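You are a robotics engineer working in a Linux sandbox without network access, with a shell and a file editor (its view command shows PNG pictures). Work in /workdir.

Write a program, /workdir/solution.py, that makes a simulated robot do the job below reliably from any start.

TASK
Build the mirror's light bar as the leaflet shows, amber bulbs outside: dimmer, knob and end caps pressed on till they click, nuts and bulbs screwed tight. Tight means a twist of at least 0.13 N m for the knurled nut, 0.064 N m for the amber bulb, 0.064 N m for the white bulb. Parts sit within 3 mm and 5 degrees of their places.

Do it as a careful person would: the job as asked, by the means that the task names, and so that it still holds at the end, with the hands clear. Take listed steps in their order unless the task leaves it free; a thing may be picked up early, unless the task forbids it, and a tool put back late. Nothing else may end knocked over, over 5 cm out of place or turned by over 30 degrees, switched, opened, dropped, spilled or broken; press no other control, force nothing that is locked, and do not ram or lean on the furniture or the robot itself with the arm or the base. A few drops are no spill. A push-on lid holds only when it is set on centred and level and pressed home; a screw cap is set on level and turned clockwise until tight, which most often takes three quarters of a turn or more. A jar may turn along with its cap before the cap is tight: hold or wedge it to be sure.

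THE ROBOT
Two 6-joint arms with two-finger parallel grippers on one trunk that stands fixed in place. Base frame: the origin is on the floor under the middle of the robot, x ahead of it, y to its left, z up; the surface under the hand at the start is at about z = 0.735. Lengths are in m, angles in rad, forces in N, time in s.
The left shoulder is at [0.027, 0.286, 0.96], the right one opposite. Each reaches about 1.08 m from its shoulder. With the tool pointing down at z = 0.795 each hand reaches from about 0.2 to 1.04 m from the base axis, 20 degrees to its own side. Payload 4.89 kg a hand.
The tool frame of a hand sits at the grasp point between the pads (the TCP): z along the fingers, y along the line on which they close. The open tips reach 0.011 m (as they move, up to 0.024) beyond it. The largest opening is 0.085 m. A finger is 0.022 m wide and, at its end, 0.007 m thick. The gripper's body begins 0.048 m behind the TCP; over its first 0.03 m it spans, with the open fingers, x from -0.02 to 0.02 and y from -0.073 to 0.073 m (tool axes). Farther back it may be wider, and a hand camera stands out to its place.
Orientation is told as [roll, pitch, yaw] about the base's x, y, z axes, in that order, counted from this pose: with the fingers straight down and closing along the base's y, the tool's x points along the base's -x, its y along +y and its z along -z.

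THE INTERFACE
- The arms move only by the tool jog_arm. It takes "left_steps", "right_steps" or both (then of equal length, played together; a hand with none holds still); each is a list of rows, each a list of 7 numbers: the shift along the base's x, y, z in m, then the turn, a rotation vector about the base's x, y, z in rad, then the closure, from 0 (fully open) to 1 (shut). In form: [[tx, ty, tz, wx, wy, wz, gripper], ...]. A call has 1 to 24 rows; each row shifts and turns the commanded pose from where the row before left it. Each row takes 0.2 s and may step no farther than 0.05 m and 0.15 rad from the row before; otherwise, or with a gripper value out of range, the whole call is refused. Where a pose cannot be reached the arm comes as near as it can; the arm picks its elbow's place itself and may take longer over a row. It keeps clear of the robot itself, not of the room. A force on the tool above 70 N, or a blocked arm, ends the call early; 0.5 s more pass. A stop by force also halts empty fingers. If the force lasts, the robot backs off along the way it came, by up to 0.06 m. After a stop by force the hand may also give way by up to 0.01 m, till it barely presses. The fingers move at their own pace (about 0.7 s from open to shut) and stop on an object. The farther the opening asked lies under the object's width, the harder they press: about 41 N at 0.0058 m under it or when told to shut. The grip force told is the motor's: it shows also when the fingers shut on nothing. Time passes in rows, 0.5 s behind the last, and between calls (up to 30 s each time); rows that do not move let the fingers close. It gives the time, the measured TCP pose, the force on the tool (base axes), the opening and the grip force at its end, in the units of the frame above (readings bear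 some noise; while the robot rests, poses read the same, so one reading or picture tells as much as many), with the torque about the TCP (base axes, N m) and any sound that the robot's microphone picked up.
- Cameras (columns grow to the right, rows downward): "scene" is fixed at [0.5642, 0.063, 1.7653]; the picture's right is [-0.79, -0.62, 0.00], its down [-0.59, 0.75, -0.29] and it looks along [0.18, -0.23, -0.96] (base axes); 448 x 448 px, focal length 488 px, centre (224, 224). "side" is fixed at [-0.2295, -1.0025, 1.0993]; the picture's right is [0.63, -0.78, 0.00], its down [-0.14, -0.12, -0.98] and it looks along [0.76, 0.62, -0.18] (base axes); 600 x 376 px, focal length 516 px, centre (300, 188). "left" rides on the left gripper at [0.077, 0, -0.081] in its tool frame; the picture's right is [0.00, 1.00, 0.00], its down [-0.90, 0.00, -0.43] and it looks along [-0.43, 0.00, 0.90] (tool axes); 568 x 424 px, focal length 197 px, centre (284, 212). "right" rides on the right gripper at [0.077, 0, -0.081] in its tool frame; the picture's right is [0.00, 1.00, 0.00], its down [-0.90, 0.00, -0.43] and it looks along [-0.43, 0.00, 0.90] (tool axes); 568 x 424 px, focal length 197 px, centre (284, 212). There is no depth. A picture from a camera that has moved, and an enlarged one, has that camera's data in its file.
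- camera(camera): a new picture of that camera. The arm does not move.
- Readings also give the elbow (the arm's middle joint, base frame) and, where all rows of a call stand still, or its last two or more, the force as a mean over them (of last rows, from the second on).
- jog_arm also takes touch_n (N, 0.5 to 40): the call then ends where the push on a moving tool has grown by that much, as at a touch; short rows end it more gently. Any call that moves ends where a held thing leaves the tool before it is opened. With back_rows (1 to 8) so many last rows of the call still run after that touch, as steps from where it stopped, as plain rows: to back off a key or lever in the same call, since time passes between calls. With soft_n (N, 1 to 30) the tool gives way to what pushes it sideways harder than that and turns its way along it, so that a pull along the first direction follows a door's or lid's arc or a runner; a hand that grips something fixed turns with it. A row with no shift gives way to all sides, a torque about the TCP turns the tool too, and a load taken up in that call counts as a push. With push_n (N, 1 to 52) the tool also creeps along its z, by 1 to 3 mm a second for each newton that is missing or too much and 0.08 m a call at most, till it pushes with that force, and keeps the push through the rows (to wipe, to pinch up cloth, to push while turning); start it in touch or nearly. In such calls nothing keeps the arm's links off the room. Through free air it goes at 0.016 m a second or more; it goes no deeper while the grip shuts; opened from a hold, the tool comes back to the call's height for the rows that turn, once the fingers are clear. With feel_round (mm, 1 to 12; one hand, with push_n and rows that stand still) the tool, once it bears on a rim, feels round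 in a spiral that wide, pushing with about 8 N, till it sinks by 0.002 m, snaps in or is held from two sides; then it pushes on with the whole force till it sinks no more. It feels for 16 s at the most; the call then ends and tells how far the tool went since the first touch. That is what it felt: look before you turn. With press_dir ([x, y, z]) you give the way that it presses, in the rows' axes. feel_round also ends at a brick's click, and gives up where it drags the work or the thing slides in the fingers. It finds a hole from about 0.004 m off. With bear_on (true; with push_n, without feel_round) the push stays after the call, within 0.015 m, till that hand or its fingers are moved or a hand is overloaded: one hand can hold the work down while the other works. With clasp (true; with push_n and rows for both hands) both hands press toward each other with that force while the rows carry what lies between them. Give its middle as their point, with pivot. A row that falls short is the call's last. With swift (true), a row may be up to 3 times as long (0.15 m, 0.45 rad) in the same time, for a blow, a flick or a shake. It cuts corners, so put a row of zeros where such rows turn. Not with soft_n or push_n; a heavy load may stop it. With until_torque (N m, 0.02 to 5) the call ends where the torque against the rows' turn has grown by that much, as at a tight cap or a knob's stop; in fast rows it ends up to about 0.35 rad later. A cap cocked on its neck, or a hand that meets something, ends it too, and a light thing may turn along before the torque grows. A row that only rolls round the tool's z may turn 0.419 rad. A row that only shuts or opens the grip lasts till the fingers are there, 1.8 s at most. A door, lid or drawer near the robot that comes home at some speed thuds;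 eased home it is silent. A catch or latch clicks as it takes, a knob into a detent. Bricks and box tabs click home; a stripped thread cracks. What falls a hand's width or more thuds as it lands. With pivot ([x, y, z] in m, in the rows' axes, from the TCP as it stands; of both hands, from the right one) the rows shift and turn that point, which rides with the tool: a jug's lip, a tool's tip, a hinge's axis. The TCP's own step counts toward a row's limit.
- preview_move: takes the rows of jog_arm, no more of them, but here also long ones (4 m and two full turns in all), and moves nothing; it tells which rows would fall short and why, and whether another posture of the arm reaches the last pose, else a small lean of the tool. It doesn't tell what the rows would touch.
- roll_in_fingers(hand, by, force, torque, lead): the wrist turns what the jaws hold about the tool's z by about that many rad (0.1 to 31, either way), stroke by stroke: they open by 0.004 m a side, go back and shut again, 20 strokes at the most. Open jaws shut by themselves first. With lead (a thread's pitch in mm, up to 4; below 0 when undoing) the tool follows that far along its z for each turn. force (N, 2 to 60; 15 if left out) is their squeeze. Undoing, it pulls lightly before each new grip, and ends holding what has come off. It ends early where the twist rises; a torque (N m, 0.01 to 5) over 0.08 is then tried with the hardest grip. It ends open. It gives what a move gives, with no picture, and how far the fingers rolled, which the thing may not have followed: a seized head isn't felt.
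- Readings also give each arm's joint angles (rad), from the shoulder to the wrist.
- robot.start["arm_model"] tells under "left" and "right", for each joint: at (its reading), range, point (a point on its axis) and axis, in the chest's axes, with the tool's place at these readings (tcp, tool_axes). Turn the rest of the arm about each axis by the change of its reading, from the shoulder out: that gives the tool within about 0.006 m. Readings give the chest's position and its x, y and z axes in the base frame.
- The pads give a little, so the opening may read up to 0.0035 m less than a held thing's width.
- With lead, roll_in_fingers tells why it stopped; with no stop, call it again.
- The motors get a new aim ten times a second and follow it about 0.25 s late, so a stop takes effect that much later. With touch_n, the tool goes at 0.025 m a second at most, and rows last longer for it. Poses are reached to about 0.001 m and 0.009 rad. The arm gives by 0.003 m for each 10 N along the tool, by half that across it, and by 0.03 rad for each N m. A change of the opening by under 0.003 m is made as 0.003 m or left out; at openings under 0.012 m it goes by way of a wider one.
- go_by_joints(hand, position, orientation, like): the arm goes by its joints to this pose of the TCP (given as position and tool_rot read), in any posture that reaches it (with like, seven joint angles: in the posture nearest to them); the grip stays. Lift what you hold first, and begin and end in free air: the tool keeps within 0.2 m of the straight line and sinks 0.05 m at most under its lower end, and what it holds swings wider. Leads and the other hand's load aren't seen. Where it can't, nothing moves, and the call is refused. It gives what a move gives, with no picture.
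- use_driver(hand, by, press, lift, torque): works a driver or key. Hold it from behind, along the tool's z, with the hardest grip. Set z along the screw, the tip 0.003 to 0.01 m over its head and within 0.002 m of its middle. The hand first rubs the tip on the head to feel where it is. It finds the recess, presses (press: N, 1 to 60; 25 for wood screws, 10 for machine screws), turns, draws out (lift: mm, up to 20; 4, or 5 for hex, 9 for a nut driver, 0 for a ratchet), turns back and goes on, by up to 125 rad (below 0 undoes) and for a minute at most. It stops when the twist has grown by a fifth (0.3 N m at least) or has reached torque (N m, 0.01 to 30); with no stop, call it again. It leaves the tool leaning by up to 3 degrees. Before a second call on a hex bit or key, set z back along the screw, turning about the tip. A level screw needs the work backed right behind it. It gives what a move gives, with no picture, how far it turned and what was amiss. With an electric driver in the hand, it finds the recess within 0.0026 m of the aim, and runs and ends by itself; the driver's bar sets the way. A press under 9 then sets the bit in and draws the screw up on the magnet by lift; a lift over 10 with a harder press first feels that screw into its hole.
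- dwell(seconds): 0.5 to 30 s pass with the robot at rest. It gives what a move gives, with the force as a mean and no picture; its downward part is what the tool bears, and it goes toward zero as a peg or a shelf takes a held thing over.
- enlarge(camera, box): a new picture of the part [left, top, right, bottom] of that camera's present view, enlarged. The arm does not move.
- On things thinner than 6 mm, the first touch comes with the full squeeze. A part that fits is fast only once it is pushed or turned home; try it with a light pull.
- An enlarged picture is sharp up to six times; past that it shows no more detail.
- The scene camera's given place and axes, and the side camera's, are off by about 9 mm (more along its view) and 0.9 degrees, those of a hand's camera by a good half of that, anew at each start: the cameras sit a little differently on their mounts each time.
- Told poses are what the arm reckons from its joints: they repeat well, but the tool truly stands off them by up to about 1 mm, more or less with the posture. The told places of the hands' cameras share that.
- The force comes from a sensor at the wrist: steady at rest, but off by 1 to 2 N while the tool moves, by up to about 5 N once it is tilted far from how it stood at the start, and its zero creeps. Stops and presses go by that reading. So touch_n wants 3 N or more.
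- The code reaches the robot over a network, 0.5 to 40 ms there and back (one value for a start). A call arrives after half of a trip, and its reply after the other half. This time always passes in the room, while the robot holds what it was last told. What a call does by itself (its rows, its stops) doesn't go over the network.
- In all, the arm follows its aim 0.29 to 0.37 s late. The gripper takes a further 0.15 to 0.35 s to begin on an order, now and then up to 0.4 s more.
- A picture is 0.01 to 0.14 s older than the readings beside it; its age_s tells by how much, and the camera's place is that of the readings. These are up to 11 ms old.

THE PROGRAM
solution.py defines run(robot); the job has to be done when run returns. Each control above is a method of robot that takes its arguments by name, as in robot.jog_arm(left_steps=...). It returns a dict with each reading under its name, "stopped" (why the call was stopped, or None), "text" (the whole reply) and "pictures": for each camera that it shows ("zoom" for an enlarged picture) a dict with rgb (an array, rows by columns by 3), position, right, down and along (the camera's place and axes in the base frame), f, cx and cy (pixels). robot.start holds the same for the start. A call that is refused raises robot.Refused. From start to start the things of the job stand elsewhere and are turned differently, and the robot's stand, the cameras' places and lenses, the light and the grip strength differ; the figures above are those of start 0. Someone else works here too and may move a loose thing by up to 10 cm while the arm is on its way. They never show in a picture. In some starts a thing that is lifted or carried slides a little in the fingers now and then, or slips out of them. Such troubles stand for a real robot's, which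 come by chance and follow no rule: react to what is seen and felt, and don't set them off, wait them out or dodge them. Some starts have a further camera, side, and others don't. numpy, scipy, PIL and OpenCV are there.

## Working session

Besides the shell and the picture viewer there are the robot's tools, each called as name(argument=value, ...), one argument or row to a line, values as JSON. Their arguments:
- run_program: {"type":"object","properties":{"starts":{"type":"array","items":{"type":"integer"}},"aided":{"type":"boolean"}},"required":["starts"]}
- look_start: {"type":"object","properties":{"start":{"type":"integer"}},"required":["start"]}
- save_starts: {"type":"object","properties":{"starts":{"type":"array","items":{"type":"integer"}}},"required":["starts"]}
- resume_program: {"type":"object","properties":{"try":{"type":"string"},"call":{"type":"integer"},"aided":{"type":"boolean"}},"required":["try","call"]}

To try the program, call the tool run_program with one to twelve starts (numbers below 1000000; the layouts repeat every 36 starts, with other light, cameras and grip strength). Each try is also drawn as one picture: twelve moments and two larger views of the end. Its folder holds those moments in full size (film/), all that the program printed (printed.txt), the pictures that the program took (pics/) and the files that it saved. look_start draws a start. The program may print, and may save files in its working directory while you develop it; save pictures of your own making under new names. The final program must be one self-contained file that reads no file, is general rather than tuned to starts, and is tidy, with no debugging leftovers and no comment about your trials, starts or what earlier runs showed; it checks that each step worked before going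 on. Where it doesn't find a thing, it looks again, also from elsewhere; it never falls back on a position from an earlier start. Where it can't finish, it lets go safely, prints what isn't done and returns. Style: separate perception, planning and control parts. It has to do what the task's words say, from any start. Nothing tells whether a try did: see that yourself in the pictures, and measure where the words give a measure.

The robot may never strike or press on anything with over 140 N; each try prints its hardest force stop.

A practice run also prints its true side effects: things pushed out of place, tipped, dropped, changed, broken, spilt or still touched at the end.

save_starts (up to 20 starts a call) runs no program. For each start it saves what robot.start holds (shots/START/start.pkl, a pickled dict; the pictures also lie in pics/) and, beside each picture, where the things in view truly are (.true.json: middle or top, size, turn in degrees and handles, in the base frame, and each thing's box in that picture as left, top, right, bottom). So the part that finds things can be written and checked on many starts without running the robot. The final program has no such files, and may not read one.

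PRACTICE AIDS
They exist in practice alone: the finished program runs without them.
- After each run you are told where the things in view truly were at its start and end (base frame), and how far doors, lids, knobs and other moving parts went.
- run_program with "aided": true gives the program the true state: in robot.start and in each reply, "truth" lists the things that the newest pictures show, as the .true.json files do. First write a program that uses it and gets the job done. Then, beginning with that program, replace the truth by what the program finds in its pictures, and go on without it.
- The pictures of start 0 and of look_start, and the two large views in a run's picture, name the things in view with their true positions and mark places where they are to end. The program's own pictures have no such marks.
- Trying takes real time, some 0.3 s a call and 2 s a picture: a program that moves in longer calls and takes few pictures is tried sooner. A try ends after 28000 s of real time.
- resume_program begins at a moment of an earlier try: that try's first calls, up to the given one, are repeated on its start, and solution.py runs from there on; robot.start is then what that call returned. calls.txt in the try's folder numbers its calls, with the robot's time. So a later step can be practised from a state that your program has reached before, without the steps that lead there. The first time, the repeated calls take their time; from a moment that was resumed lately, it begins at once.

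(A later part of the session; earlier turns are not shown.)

View /workdir/tmp/m_scene0.png

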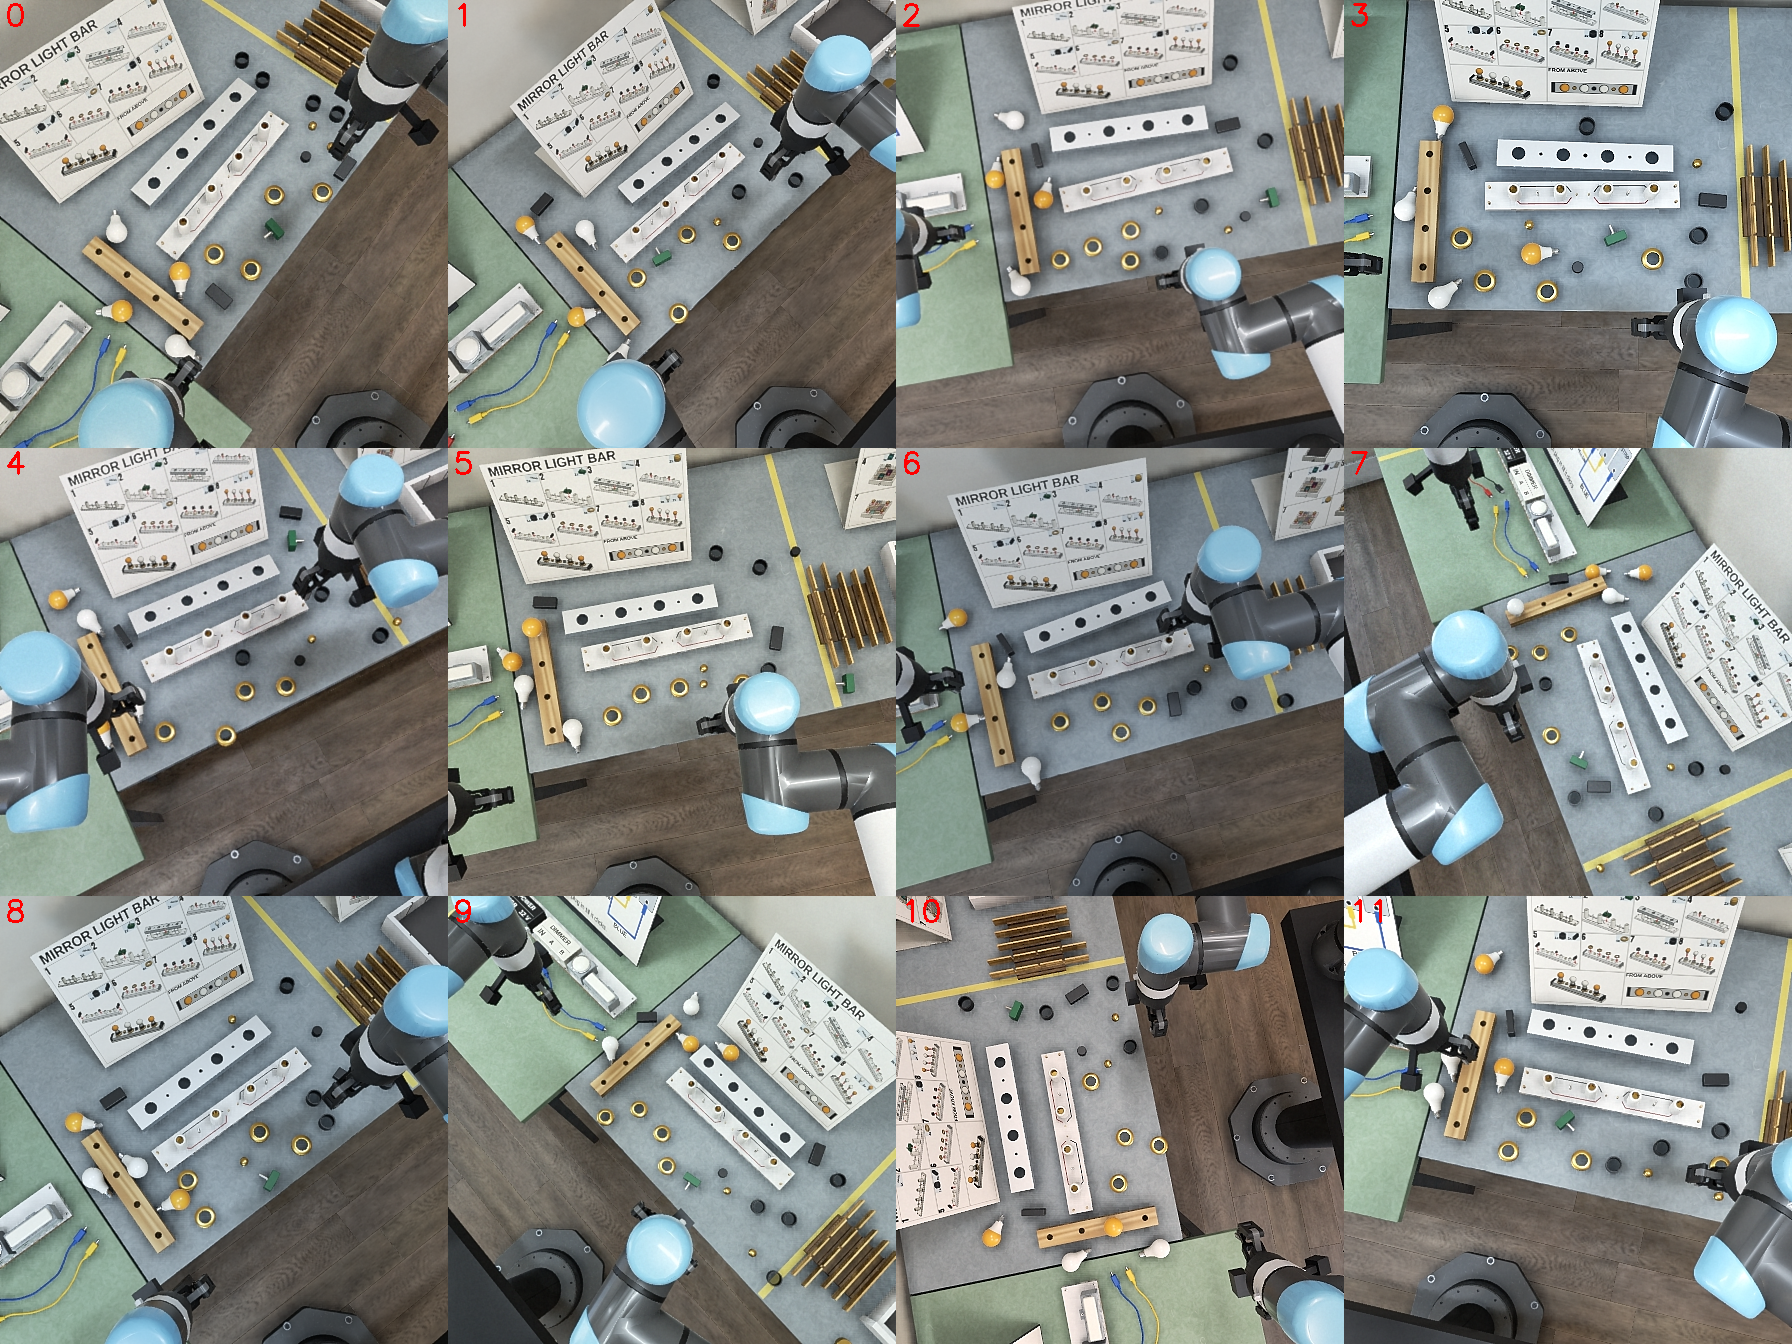

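View /workdir/tmp/m_scene1.png

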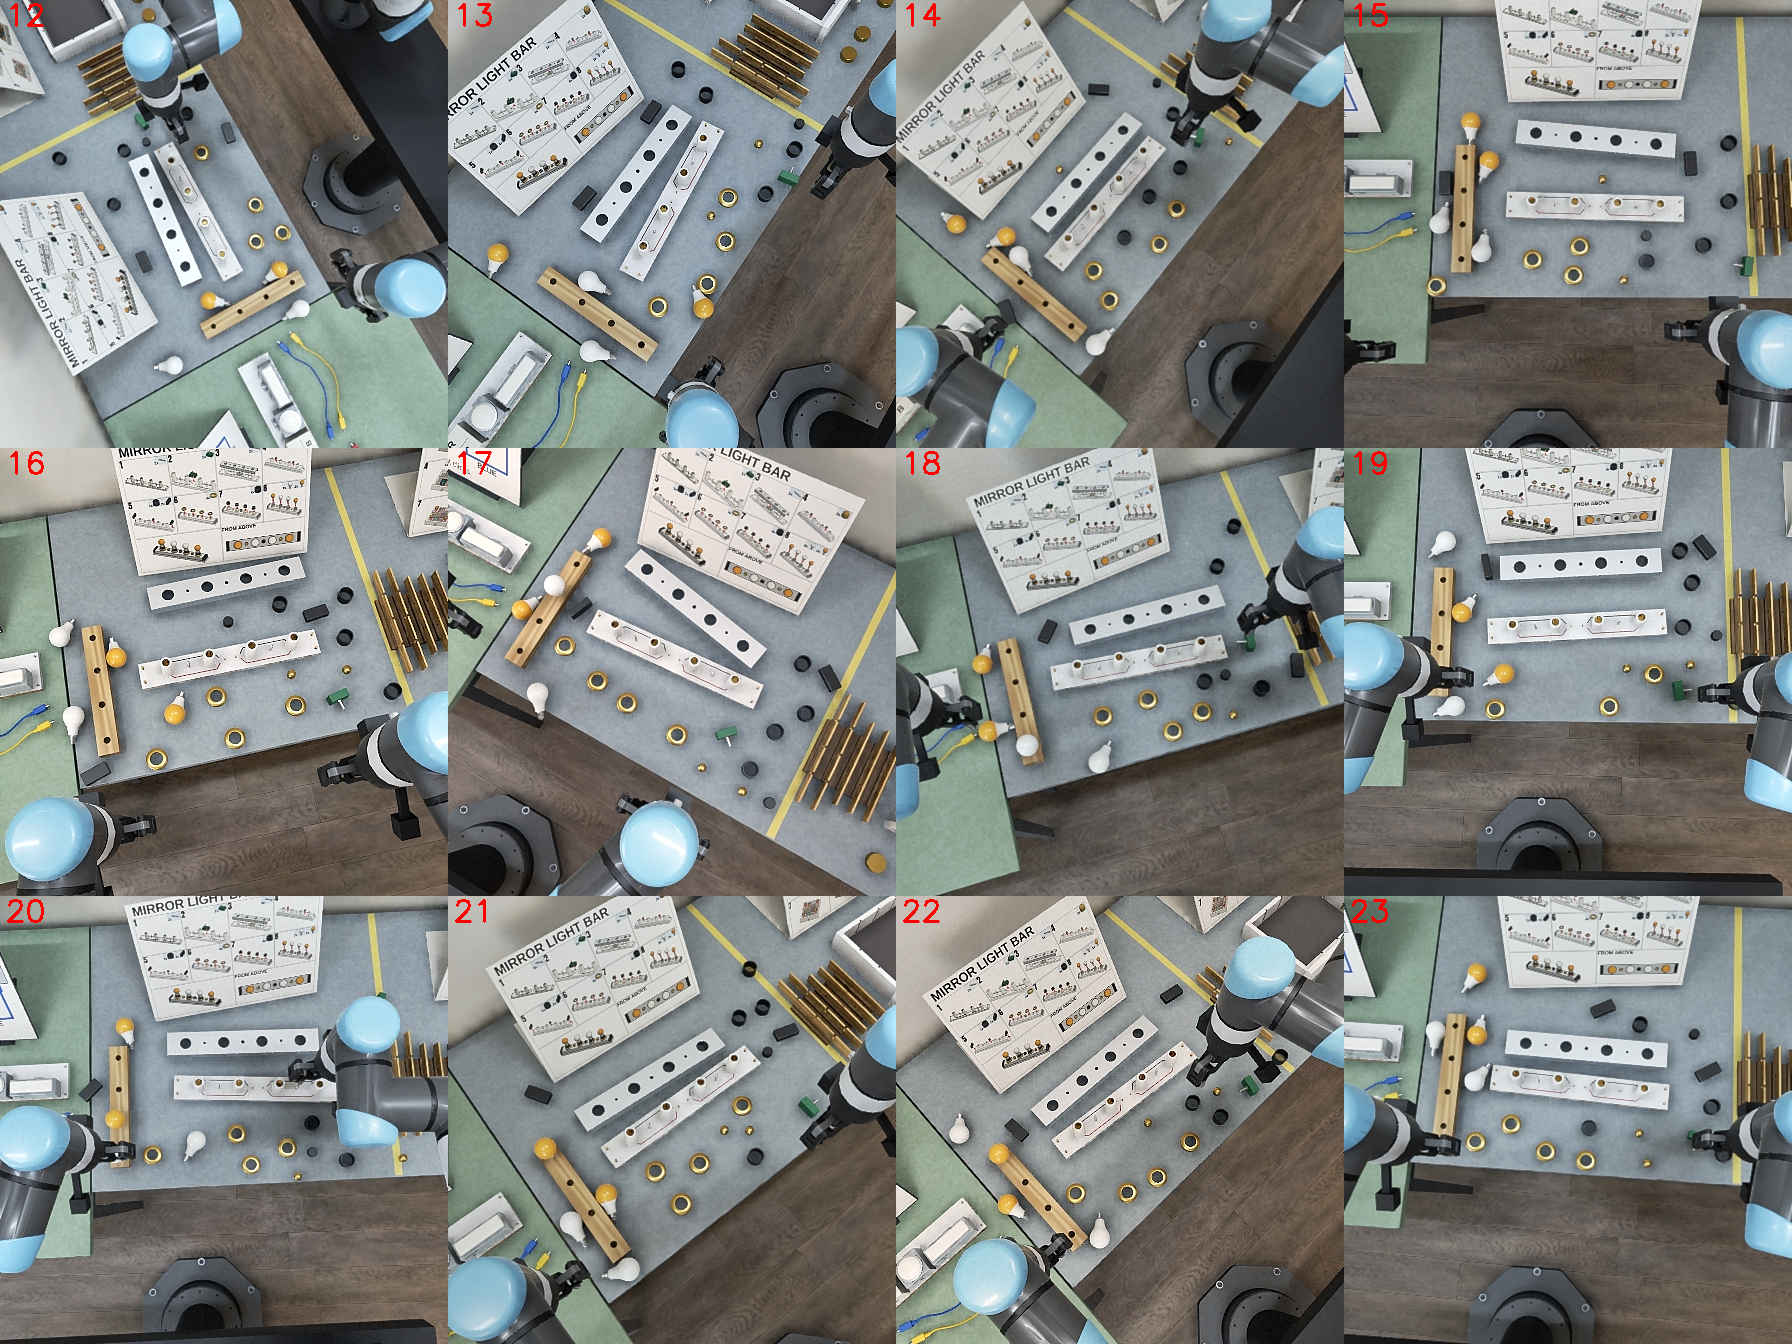

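View /workdir/tmp/m_scene2.png

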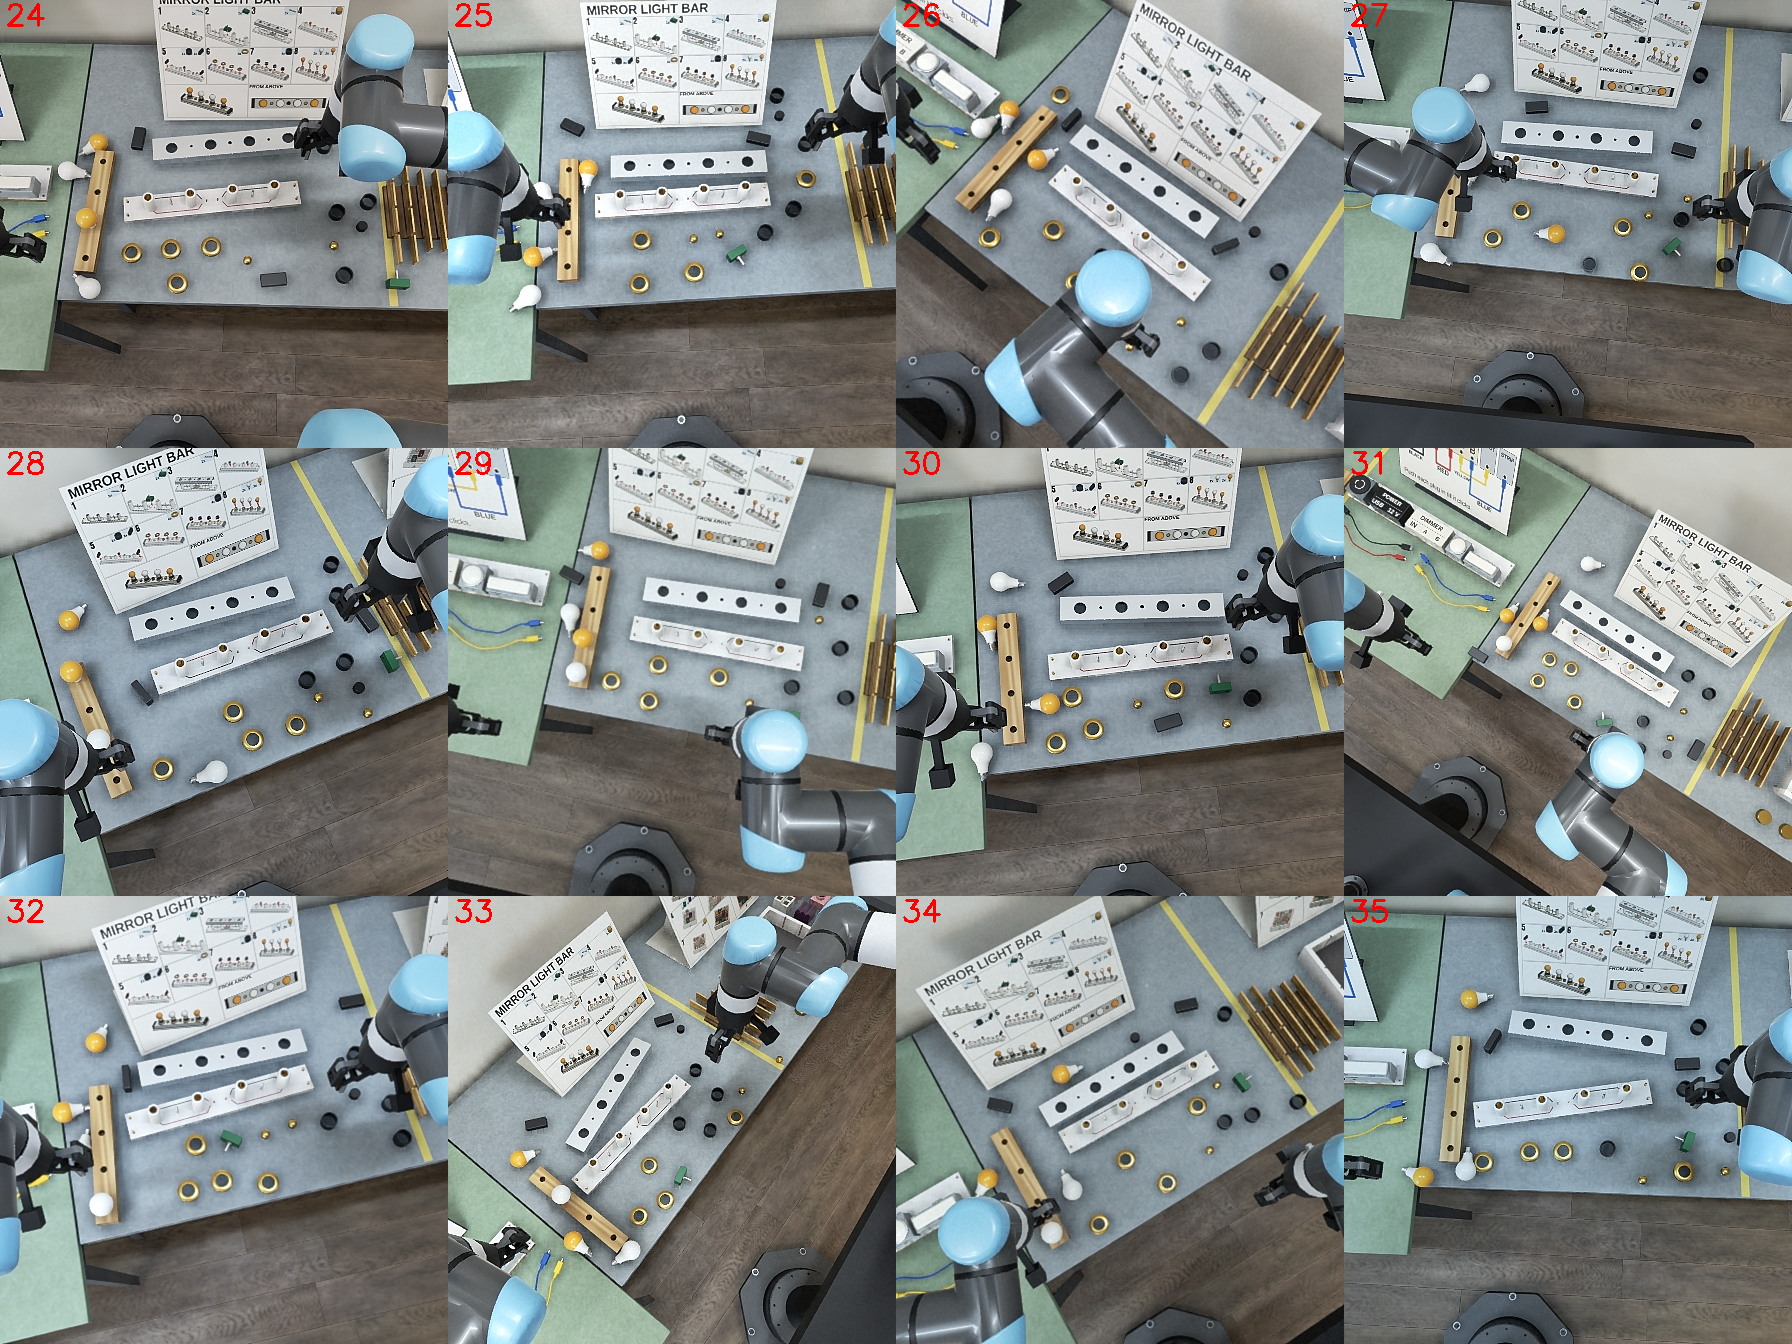

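```bash
cd /workdir; cat > solution.py <<'E'
import numpy as np, pickle
from PIL import Image
from scipy.spatial.transform import Rotation as Rot
R0=np.diag([-1.,1,-1])
def run(robot):
    st=[robot.start]
    print(robot.start.get('truth'))
    def pose(h):
        s=st[0]
        return np.array(s[h+'_position']), Rot.from_euler('xyz',s[h+'_tool_rot']).as_matrix()
    def move(h,p,rpy,g=0):
        p0,r0=pose(h)
        d=np.array(p)-p0; w=Rot.from_matrix(Rot.from_euler('xyz',rpy).as_matrix()@r0.T).as_rotvec()
        n=int(max(np.linalg.norm(d)/0.045,np.linalg.norm(w)/0.14))+1
        r=robot.jog_arm(**{h+'_steps':[[*(d/n),*(w/n),g]]*n})
        print(r['text'], list(r['pictures']), list(r.keys()))
        st[0]=r
    def zoom(c,box,name):
        r=robot.enlarge(camera=c,box=box)
        p=r['pictures']['zoom']; print(name,p['rgb'].shape,p['f'],p['cx'],p['cy'],r['text'])
        Image.fromarray(p['rgb']).save(name+'.png')
    move('right',[0.95,-0.2,1.0],[0,-0.6,0])
    r=robot.camera(camera='right'); print(r['text'],list(r.keys())); Image.fromarray(r['pictures']['right']['rgb']).save('a0.png')
    zoom('right',[134,40,434,300],'a1')
    zoom('side',[310,115,460,225],'a2')
    zoom('scene',[0,0,200,200],'a3')
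    zoom('scene',[150,110,290,270],'a4')
E
```

```text
(no output)
```

run_program(
  starts=[0],
  aided=true,
)

```text
start 0: the program ran to its end; ended at 3 s after 6 calls; force stops 0; side effects: none; picture: runs/003_start0/film.png
truly, at the start (base frame, m): lamp rail middle [0.805, -0.26, 0.77], turned -90.0 degrees; steel cover middle [0.92, -0.298, 0.748], turned -92.0 degrees; brass rosette middle [0.637, -0.137, 0.74], turned 7.0 degrees; lamp sleeve middle [0.703, -0.561, 0.746], turned 63.0 degrees; brass rosette middle [0.721, -0.115, 0.74], turned 136.0 degrees; lamp sleeve middle [0.765, -0.55, 0.746], turned -93.0 degrees; brass rosette middle [0.618, -0.379, 0.74], turned -166.0 degrees; lamp sleeve middle [0.898, -0.526, 0.746], turned -148.0 degrees; brass rosette middle [0.7, -0.306, 0.74], turned 88.0 degrees; lamp sleeve middle [0.971, -0.539, 0.746], turned 34.0 degrees; dimmer module middle [0.653, -0.228, 0.75], turned 168.0 degrees; knurled nut middle [0.732, -0.502, 0.743], turned 33.0 degrees; end cap middle [0.656, -0.049, 0.743], turned 87.0 degrees; knurled nut middle [0.666, -0.484, 0.743], turned 22.0 degrees; end cap middle [0.61, -0.458, 0.743], turned -178.0 degrees; dimmer knob middle [0.698, -0.427, 0.743], turned 48.0 degrees
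truly, at the end (base frame, m): lamp rail middle [0.805, -0.26, 0.77], turned -90.0 degrees; steel cover middle [0.92, -0.298, 0.748], turned -92.0 degrees; brass rosette middle [0.637, -0.137, 0.74], turned 7.0 degrees; lamp sleeve middle [0.703, -0.561, 0.746], turned 63.0 degrees; brass rosette middle [0.721, -0.115, 0.74], turned 136.0 degrees; lamp sleeve middle [0.765, -0.55, 0.746], turned -93.0 degrees; brass rosette middle [0.618, -0.379, 0.74], turned -166.0 degrees; lamp sleeve middle [0.898, -0.526, 0.746], turned -148.0 degrees; brass rosette middle [0.7, -0.306, 0.74], turned 88.0 degrees; lamp sleeve middle [0.971, -0.539, 0.746], turned 34.0 degrees; dimmer module middle [0.653, -0.228, 0.75], turned 168.0 degrees; knurled nut middle [0.732, -0.502, 0.743], turned 33.0 degrees; end cap middle [0.656, -0.049, 0.743], turned 87.0 degrees; knurled nut middle [0.666, -0.484, 0.743], turned 22.0 degrees; end cap middle [0.61, -0.458, 0.743], turned -178.0 degrees; dimmer knob middle [0.698, -0.427, 0.743], turned 48.0 degrees
0.022], 'yaw': 34.0, 'tilt': 0, 'foot_top_z': [0.735, 0.757]}, {'name': 'dimmer module', 'centre': [0.653, -0.228, 0.75], 'size': [0.044, 0.03, 0.04], 'yaw': 168.0, 'tilt': 90, 'foot_top_z': [0.735, 0.765]}, {'name': 'knurled nut', 'centre': [0.732, -0.502, 0.743], 'size': [0.019, 0.019, 0.017], 'yaw': 33.0, 'tilt': 0, 'foot_top_z': [0.735, 0.752]}, {'name': 'end cap', 'centre': [0.656, -0.049, 0.743], 'size': [0.017, 0.058, 0.028], 'yaw': 87.0, 'tilt': 90, 'foot_top_z': [0.735, 0.752]}, {'name': 'knurled nut', 'centre': [0.666, -0.484, 0.743], 'size': [0.019, 0.019, 0.017], 'yaw': 22.0, 'tilt': 0, 'foot_top_z': [0.735, 0.752]}, {'name': 'end cap', 'centre': [0.61, -0.458, 0.743], 'size': [0.017, 0.058, 0.028], 'yaw': -178.0, 'tilt': 90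, 'foot_top_z': [0.735, 0.752]}, {'name': 'dimmer knob', 'centre': [0.698, -0.427, 0.743], 'size': [0.024, 0.024, 0.016], 'yaw': 48.0, 'tilt': 0, 'foot_top_z': [0.735, 0.751]}]
t: 2.5
left_position: [0.5931, 0.1527, 1.0664]
left_tool_rot: [0.0, 0.0, 0.0]
left_wrist_force: [0.0, 0.2, -0.1]
left_torque: [-0.02, 0.01, 0.0]
left_opening: 0.0852
left_grasp_force: 0.1
left_joint angles: [0.239, 0.225, 0.0, 1.515, 1.74, 1.571, 0.239]
left_elbow: [0.15, 0.3911, 1.374]
right_position: [0.9497, -0.2003, 0.9996]
right_tool_rot: [-0.002, -0.599, -0.004]
right_wrist_force: [-0.9, 0.1, 1.1]
right_torque: [0.01, -0.04, -0.04]
right_opening: 0.0852
right_grasp_force: 0.1
right_joint angles: [0.113, 0.827, 0.0, 1.014, 2.436, 1.637, 0.096]
right_elbow: [0.3701, -0.3781, 1.2481]
right joints allow a turn about the tool's z of: [2.967, -3.142]
chest position: [-0.0, 0.0002, 0.9601]
chest axes: [[1.0, 0.0001, 0.0], [-0.0001, 1.0, -0.0001], [0.0, 0.0001, 1.0]] [] ['stopped', 'text', 't', 'left_position', 'left_tool_rot', 'left_wrist_force', 'left_torque', 'left_opening', 'left_grasp_force', 'left_joint angles', 'left_elbow', 'right_position', 'right_tool_rot', 'right_wrist_force', 'right_torque', 'right_opening', 'right_grasp_force', 'right_joint angles', 'right_elbow', "right joints allow a turn about the tool's z of", 'chest position', 'chest axes', 'truth', 'pictures']
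taken ['stopped', 'text', 'taken', 'truth', 'pictures']
a1 (424, 568, 3) 321.7 284.0 280.5 1.63 times; it has an f, cx and cy of its own
a2 (376, 600, 3) 1765.6 9.5 249.5 3.42 times; it has an f, cx and cy of its own
a3 (448, 448, 3) 1094.3 501.8 501.8 2.24 times; it has an f, cx and cy of its own
a4 (448, 448, 3) 1367.9 235.2 319.2 2.80 times; it has an f, cx and cy of its own
```

```bash
cd /workdir; ls -R runs/003_start0; cat runs/003_start0/calls.txt
```

```text
runs/003_start0:
a0.png
a1.png
a2.png
a3.png
a4.png
calls.txt
film
film.png
pics
printed.txt
solution.py

runs/003_start0/film:
00_0s.png
01_0s.png
02_0s.png
03_0s.png
04_0s.png
05_0s.png
06_3s.png
07_3s.png
08_3s.png
09_3s.png
10_3s.png
11_3s.png

runs/003_start0/pics:
000_left.json
000_left.png
000_right.json
000_right.png
000_scene.json
000_scene.png
000_side.json
000_side.png
002_right.json
002_right.png
003_zoom.json
003_zoom.png
004_zoom.json
004_zoom.png
005_zoom.json
005_zoom.png
006_zoom.json
006_zoom.png
1 2.5 s jog_arm
2 2.5 s camera
3 2.7 s enlarge
4 2.8 s enlarge
5 2.9 s enlarge
6 3.0 s enlarge
```

View /workdir/runs/003_start0/film.png

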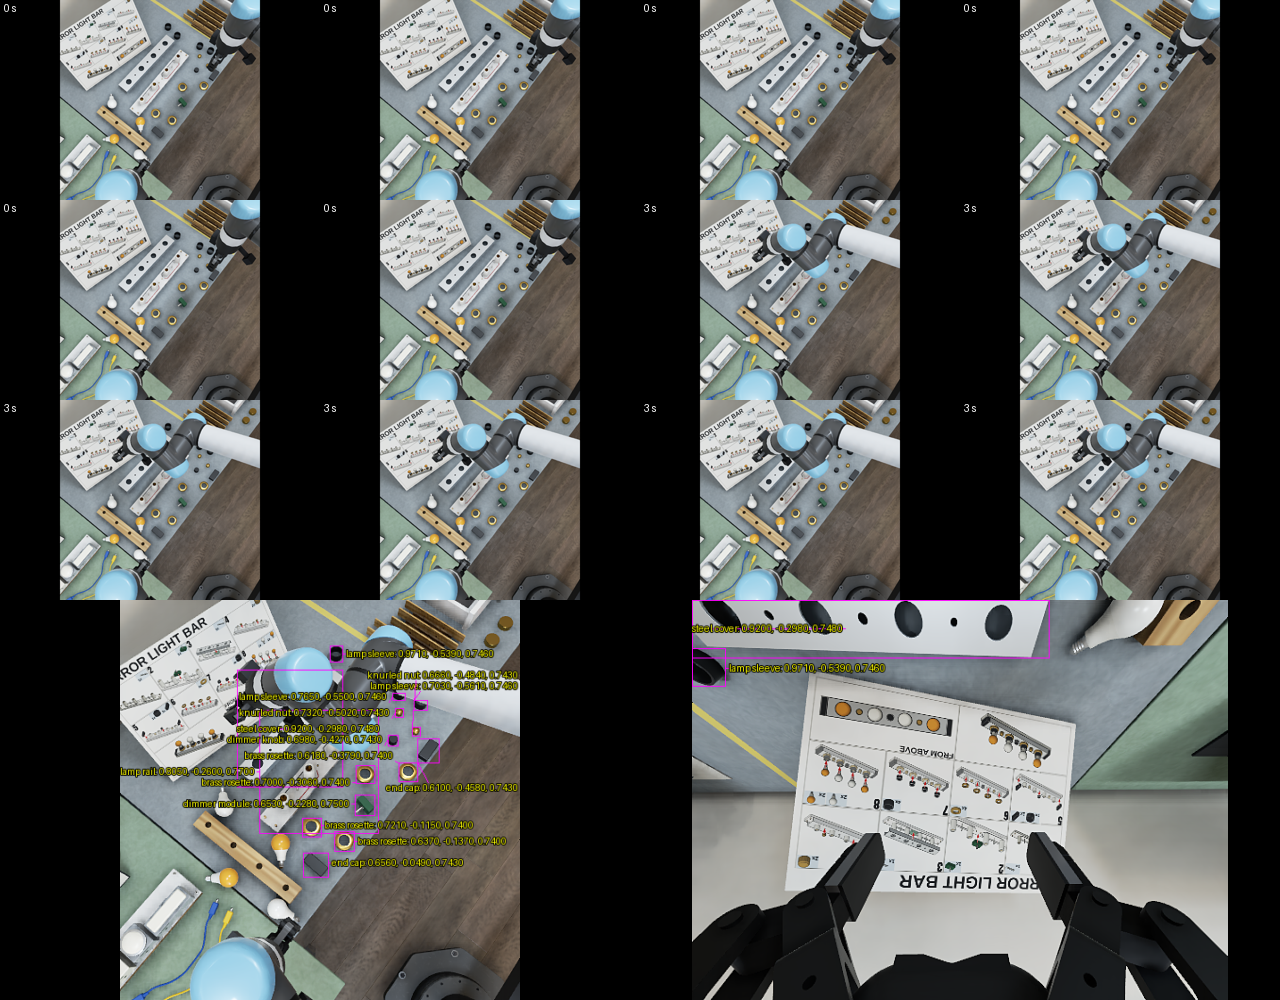

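```bash
cd /workdir; cat > tmp/explib.py <<'E'
import numpy as np, pickle, json
from PIL import Image
from scipy.spatial.transform import Rotation as Rot
R0=np.diag([-1.,1,-1])
class X:
    def __init__(s,robot): s.r=robot; s.st=robot.start
    def pose(s,h):
        return np.array(s.st[h+'_position']), Rot.from_euler('xyz',s.st[h+'_tool_rot']).as_matrix()
    def move(s,h,p,rpy,g=0,**k):
        p0,r0=s.pose(h)
        d=np.array(p)-p0; w=Rot.from_matrix(Rot.from_euler('xyz',rpy).as_matrix()@r0.T).as_rotvec()
        n=int(max(np.linalg.norm(d)/0.045,np.linalg.norm(w)/0.14))+1
        s.st=s.r.jog_arm(**{h+'_steps':[[*(d/n),*(w/n),g]]*n},**k)
        print(h,s.st[h+'_position'],s.st[h+'_tool_rot'],s.st['stopped'])
    def zoom(s,c,box,name,flip=False):
        r=s.r.enlarge(camera=c,box=[int(b) for b in box])
        p=r['pictures']['zoom']
        Image.fromarray(p['rgb'][::-1,::-1] if flip else p['rgb']).save(name+'.png')
        return p
    def cam(s,c,name):
        p=s.r.camera(camera=c)['pictures'][c]
        Image.fromarray(p['rgb']).save(name+'.png')
        return p
def proj(p,X):
    d=np.array(X)-p['position']
    return np.array([p['cx']+p['f']*(d@p['right'])/(d@p['along']),p['cy']+p['f']*(d@p['down'])/(d@p['along'])])
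E
cat tmp/explib.py > solution.py; cat >> solution.py <<'E'
def run(robot):
    x=X(robot)
    x.move('right',[0.95,-0.22,1.08],[0,-0.85,0])
    x.cam('right','a0')
    k=0
    for j in range(3):
      for i in range(3):
        x.zoom('right',[120+i*110,10+j*82,230+i*110,92+j*82],f'z{j}{i}')
E
```

```text
(no output)
```

run_program(
  starts=[0],
)

```text
start 0: the program ran to its end; ended at 4 s after 11 calls; force stops 0; side effects: none; picture: runs/004_start0/film.png
truly, at the start (base frame, m): lamp rail middle [0.805, -0.26, 0.77], turned -90.0 degrees; steel cover middle [0.92, -0.298, 0.748], turned -92.0 degrees; brass rosette middle [0.637, -0.137, 0.74], turned 7.0 degrees; lamp sleeve middle [0.703, -0.561, 0.746], turned 63.0 degrees; brass rosette middle [0.721, -0.115, 0.74], turned 136.0 degrees; lamp sleeve middle [0.765, -0.55, 0.746], turned -93.0 degrees; brass rosette middle [0.618, -0.379, 0.74], turned -166.0 degrees; lamp sleeve middle [0.898, -0.526, 0.746], turned -148.0 degrees; brass rosette middle [0.7, -0.306, 0.74], turned 88.0 degrees; lamp sleeve middle [0.971, -0.539, 0.746], turned 34.0 degrees; dimmer module middle [0.653, -0.228, 0.75], turned 168.0 degrees; knurled nut middle [0.732, -0.502, 0.743], turned 33.0 degrees; end cap middle [0.656, -0.049, 0.743], turned 87.0 degrees; knurled nut middle [0.666, -0.484, 0.743], turned 22.0 degrees; end cap middle [0.61, -0.458, 0.743], turned -178.0 degrees; dimmer knob middle [0.698, -0.427, 0.743], turned 48.0 degrees
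truly, at the end (base frame, m): lamp rail middle [0.805, -0.26, 0.77], turned -90.0 degrees; steel cover middle [0.92, -0.298, 0.748], turned -92.0 degrees; brass rosette middle [0.637, -0.137, 0.74], turned 7.0 degrees; lamp sleeve middle [0.703, -0.561, 0.746], turned 63.0 degrees; brass rosette middle [0.721, -0.115, 0.74], turned 136.0 degrees; lamp sleeve middle [0.765, -0.55, 0.746], turned -93.0 degrees; brass rosette middle [0.618, -0.379, 0.74], turned -166.0 degrees; lamp sleeve middle [0.898, -0.526, 0.746], turned -148.0 degrees; brass rosette middle [0.7, -0.306, 0.74], turned 88.0 degrees; lamp sleeve middle [0.971, -0.539, 0.746], turned 34.0 degrees; dimmer module middle [0.653, -0.228, 0.75], turned 168.0 degrees; knurled nut middle [0.732, -0.502, 0.743], turned 33.0 degrees; end cap middle [0.656, -0.049, 0.743], turned 87.0 degrees; knurled nut middle [0.666, -0.484, 0.743], turned 22.0 degrees; end cap middle [0.61, -0.458, 0.743], turned -178.0 degrees; dimmer knob middle [0.698, -0.427, 0.743], turned 48.0 degrees
right [0.9492, -0.2202, 1.08] [0.003, -0.841, -0.005] None
```

```bash
cd /workdir; python3 -c "
from PIL import Image; import numpy as np
a=np.vstack([np.hstack([np.array(Image.open(f'runs/004_start0/z{j}{i}.png')) for i in range(3)]) for j in range(3)])
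Image.fromarray(a[::-1,::-1]).save('tmp/leaf.png')"
```

```text
(no output)
```

View /workdir/tmp/leaf.png

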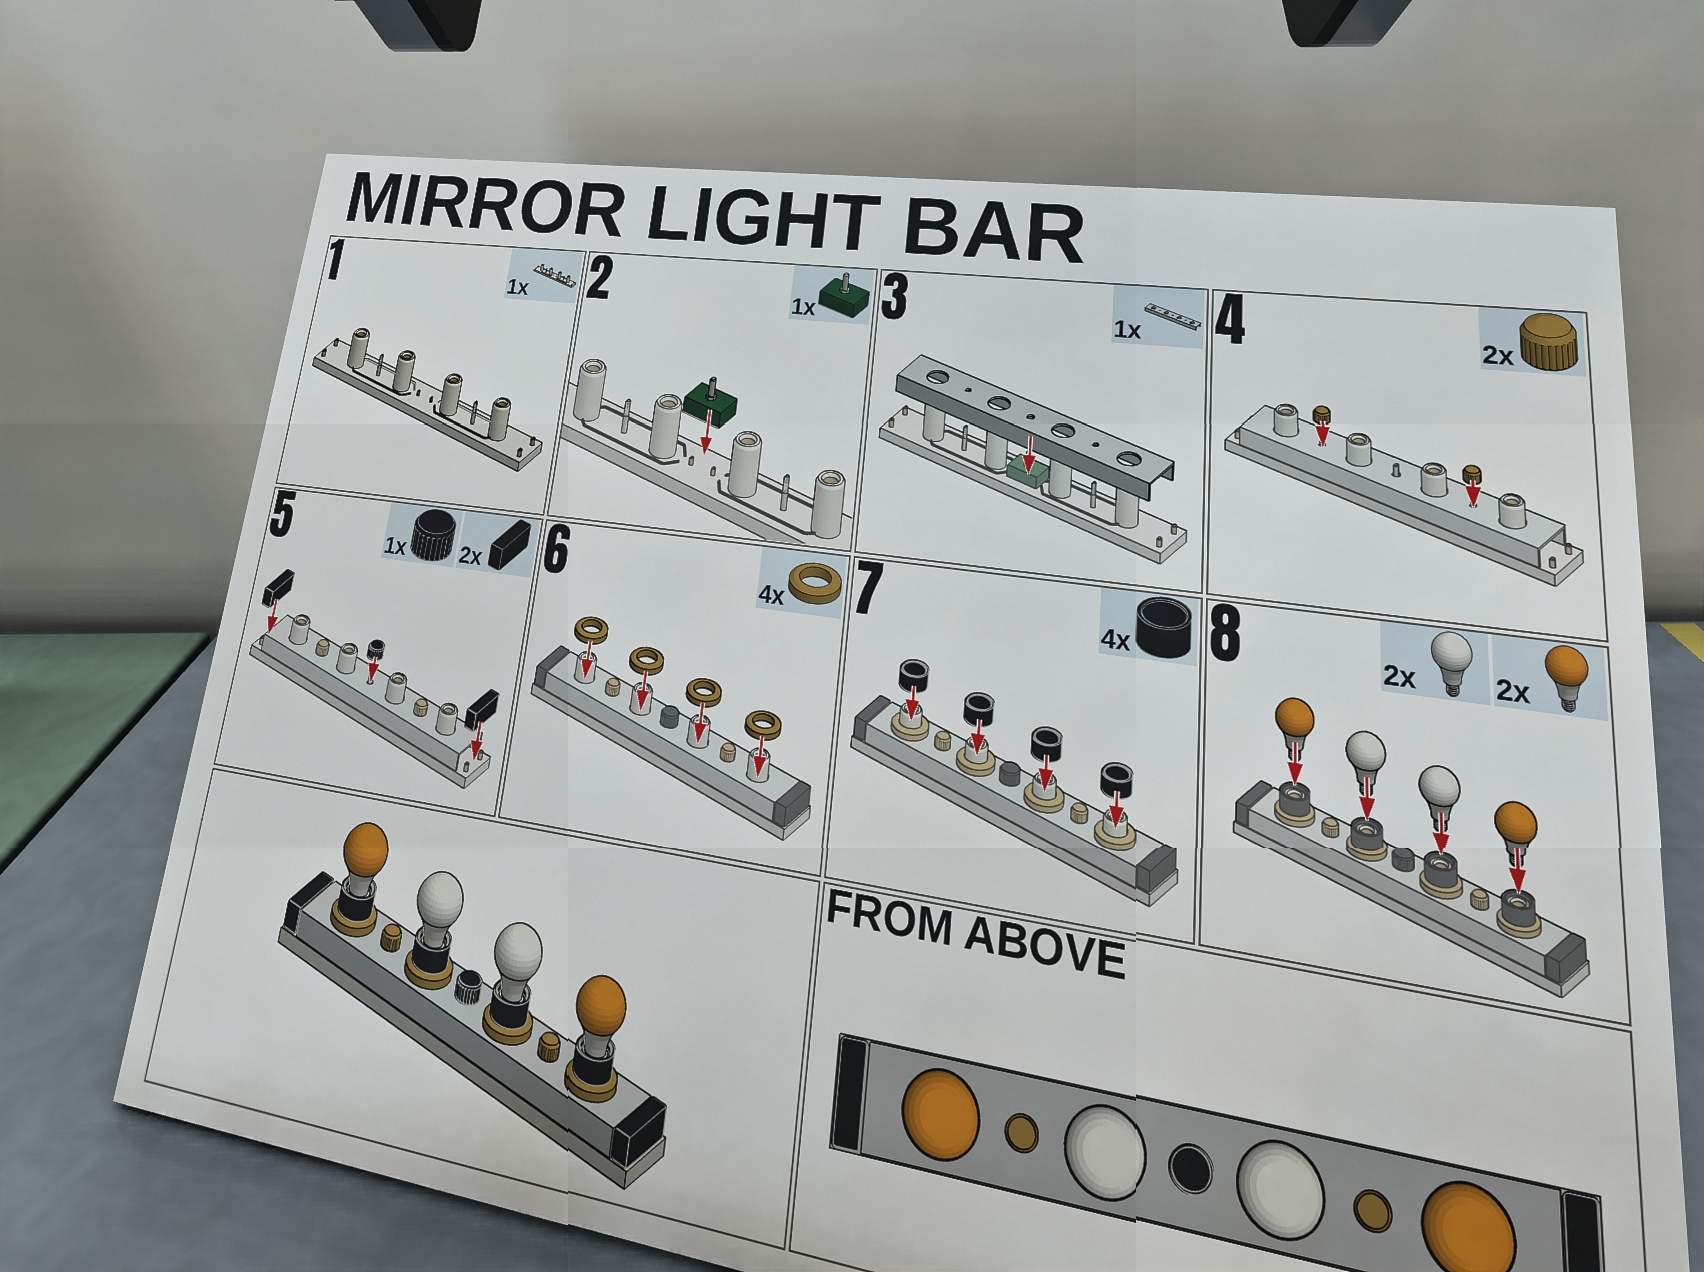

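```bash
cd /workdir; cat tmp/explib.py > solution.py; cat >> solution.py <<'E'
def run(robot):
    x=X(robot)
    def z(P,size,name,c='right'):
        p=x.last
        u=proj(p,P); d=np.linalg.norm(np.array(P)-p['position']); h=size/d*p['f']/2
        x.zoom(c,[u[0]-h*1.34,u[1]-h,u[0]+h*1.34,u[1]+h],name,True)
    x.move('right',[0.72,-0.26,0.87],[0,0,0])
    x.last=x.cam('right','a0')
    z([0.653,-0.228,0.75],0.08,'b0')
    z([0.805,-0.26,0.75],0.1,'b1')
    z([0.805,-0.17,0.77],0.1,'b2')
    z([0.7,-0.306,0.74],0.07,'b3')
    x.move('right',[0.70,-0.47,0.85],[0,0,0])
    x.last=x.cam('right','a1')
    z([0.61,-0.458,0.743],0.08,'b4')
    z([0.698,-0.427,0.743],0.05,'b5')
    z([0.666,-0.484,0.743],0.05,'b6')
    z([0.703,-0.561,0.746],0.06,'b7')
    z([0.805,-0.45,0.746],0.08,'b8')
    x.move('right',[0.72,-0.03,0.87],[0,0,0])
    x.last=x.cam('right','a2')
    z([0.656,-0.049,0.743],0.08,'c0')
    z([0.74,-0.04,0.75],0.12,'c1')
    z([0.76,0.1,0.75],0.12,'c2')
    x.move('right',[0.55,-0.25,0.85],[0,-0.5,0])
    x.last=x.cam('right','a3')
    z([0.653,-0.228,0.75],0.08,'c3')
    z([0.61,-0.458,0.743],0.08,'c4')
    z([0.805,-0.26,0.77],0.14,'c5')
    x.move('right',[0.70,-0.23,0.85],[0,0.7,0])
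    x.last=x.cam('right','a4')
    z([0.653,-0.228,0.75],0.08,'c6')
    x.move('right',[0.9,-0.26,0.9],[0,0.3,0])
    x.last=x.cam('right','a5')
    z([0.805,-0.26,0.77],0.14,'c7')
    z([0.805,-0.17,0.77],0.14,'c8')
E
```

```text
(no output)
```

run_program(
  starts=[0],
)

```text
start 0: the program ran to its end; ended at 17 s after 30 calls; force stops 0; side effects: none; picture: runs/005_start0/film.png
truly, at the start (base frame, m): lamp rail middle [0.805, -0.26, 0.77], turned -90.0 degrees; steel cover middle [0.92, -0.298, 0.748], turned -92.0 degrees; brass rosette middle [0.637, -0.137, 0.74], turned 7.0 degrees; lamp sleeve middle [0.703, -0.561, 0.746], turned 63.0 degrees; brass rosette middle [0.721, -0.115, 0.74], turned 136.0 degrees; lamp sleeve middle [0.765, -0.55, 0.746], turned -93.0 degrees; brass rosette middle [0.618, -0.379, 0.74], turned -166.0 degrees; lamp sleeve middle [0.898, -0.526, 0.746], turned -148.0 degrees; brass rosette middle [0.7, -0.306, 0.74], turned 88.0 degrees; lamp sleeve middle [0.971, -0.539, 0.746], turned 34.0 degrees; dimmer module middle [0.653, -0.228, 0.75], turned 168.0 degrees; knurled nut middle [0.732, -0.502, 0.743], turned 33.0 degrees; end cap middle [0.656, -0.049, 0.743], turned 87.0 degrees; knurled nut middle [0.666, -0.484, 0.743], turned 22.0 degrees; end cap middle [0.61, -0.458, 0.743], turned -178.0 degrees; dimmer knob middle [0.698, -0.427, 0.743], turned 48.0 degrees
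truly, at the end (base frame, m): lamp rail middle [0.805, -0.26, 0.77], turned -90.0 degrees; steel cover middle [0.92, -0.298, 0.748], turned -92.0 degrees; brass rosette middle [0.637, -0.137, 0.74], turned 7.0 degrees; lamp sleeve middle [0.703, -0.561, 0.746], turned 63.0 degrees; brass rosette middle [0.721, -0.115, 0.74], turned 136.0 degrees; lamp sleeve middle [0.765, -0.55, 0.746], turned -93.0 degrees; brass rosette middle [0.618, -0.379, 0.74], turned -166.0 degrees; lamp sleeve middle [0.898, -0.526, 0.746], turned -148.0 degrees; brass rosette middle [0.7, -0.306, 0.74], turned 88.0 degrees; lamp sleeve middle [0.971, -0.539, 0.746], turned 34.0 degrees; dimmer module middle [0.653, -0.228, 0.75], turned 168.0 degrees; knurled nut middle [0.732, -0.502, 0.743], turned 33.0 degrees; end cap middle [0.656, -0.049, 0.743], turned 87.0 degrees; knurled nut middle [0.666, -0.484, 0.743], turned 22.0 degrees; end cap middle [0.61, -0.458, 0.743], turned -178.0 degrees; dimmer knob middle [0.698, -0.427, 0.743], turned 48.0 degrees
right [0.72, -0.2596, 0.8701] [-0.002, 0.002, 0.002] None
right [0.6998, -0.4707, 0.8501] [0.002, 0.0, 0.0] None
right [0.7196, -0.0295, 0.8701] [-0.004, 0.0, 0.0] None
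right [0.5508, -0.2502, 0.8499] [0.009, -0.503, 0.0] None
right [0.6998, -0.2298, 0.8494] [-0.009, 0.7, -0.002] None
right [0.8482, -0.2531, 0.8868] [0.004, 0.396, -0.002] None
```

look_start(
  start=1,
)

```text
t: 0.0
left_position: [0.5306, 0.1814, 1.0891]
left_tool_rot: [0.0, -0.001, 0.0]
left_wrist_force: [0.0, 0.0, 0.0]
left_torque: [0.0, 0.0, 0.0]
left_opening: 0.0853
left_grasp_force: 0.1
left_joint angles: [0.211, 0.051, 0.0, 1.656, 1.709, 1.571, 0.213]
left_elbow: [0.0802, 0.4089, 1.384]
right_position: [0.6493, -0.289, 1.0243]
right_tool_rot: [0.0, 0.0, 0.0]
right_wrist_force: [0.0, 0.0, 0.0]
right_torque: [0.0, 0.0, 0.0]
right_opening: 0.0853
right_grasp_force: 0.0
right_joint angles: [-0.005, 0.264, 0.0, 1.576, 1.84, 1.571, -0.005]
right_elbow: [0.171, -0.414, 1.37]
chest position: [-0.0001, 0.0001, 0.9602]
chest axes: [[1.0, 0.0, 0.0], [0.0, 1.0, 0.0], [0.0, 0.0, 1.0]]
pictures: runs/006_start1/pics/000_scene.png, runs/006_start1/pics/000_right.png, runs/006_start1/pics/000_left.png, runs/006_start1/pics/000_side.png
```

```bash
cd /workdir; cat > tmp/grid.py <<'E'
import sys,numpy as np,cv2,os
from PIL import Image
out,nc=sys.argv[1],int(sys.argv[2]); fs=sys.argv[3:]
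sc=float(os.environ.get('SC',1))
ims=[np.array(Image.open(f).convert('RGB')) for f in fs]
H=max(i.shape[0] for i in ims);W=max(i.shape[1] for i in ims)
nr=(len(ims)+nc-1)//nc
o=np.zeros((nr*H,nc*W,3),np.uint8)
for k,(i,f) in enumerate(zip(ims,fs)):
    i=i.copy(); cv2.putText(i,os.path.basename(f)[:-4],(5,20),0,0.6,(255,0,0),2)
    o[k//nc*H:k//nc*H+i.shape[0],k%nc*W:k%nc*W+i.shape[1]]=i
if sc!=1: o=cv2.resize(o,None,fx=sc,fy=sc,interpolation=cv2.INTER_AREA)
Image.fromarray(o).save(out)
E
python3 tmp/grid.py tmp/g1.png 3 runs/005_start0/b?.png; python3 tmp/grid.py tmp/g2.png 3 runs/005_start0/c?.png
```

```text
(no output)
```

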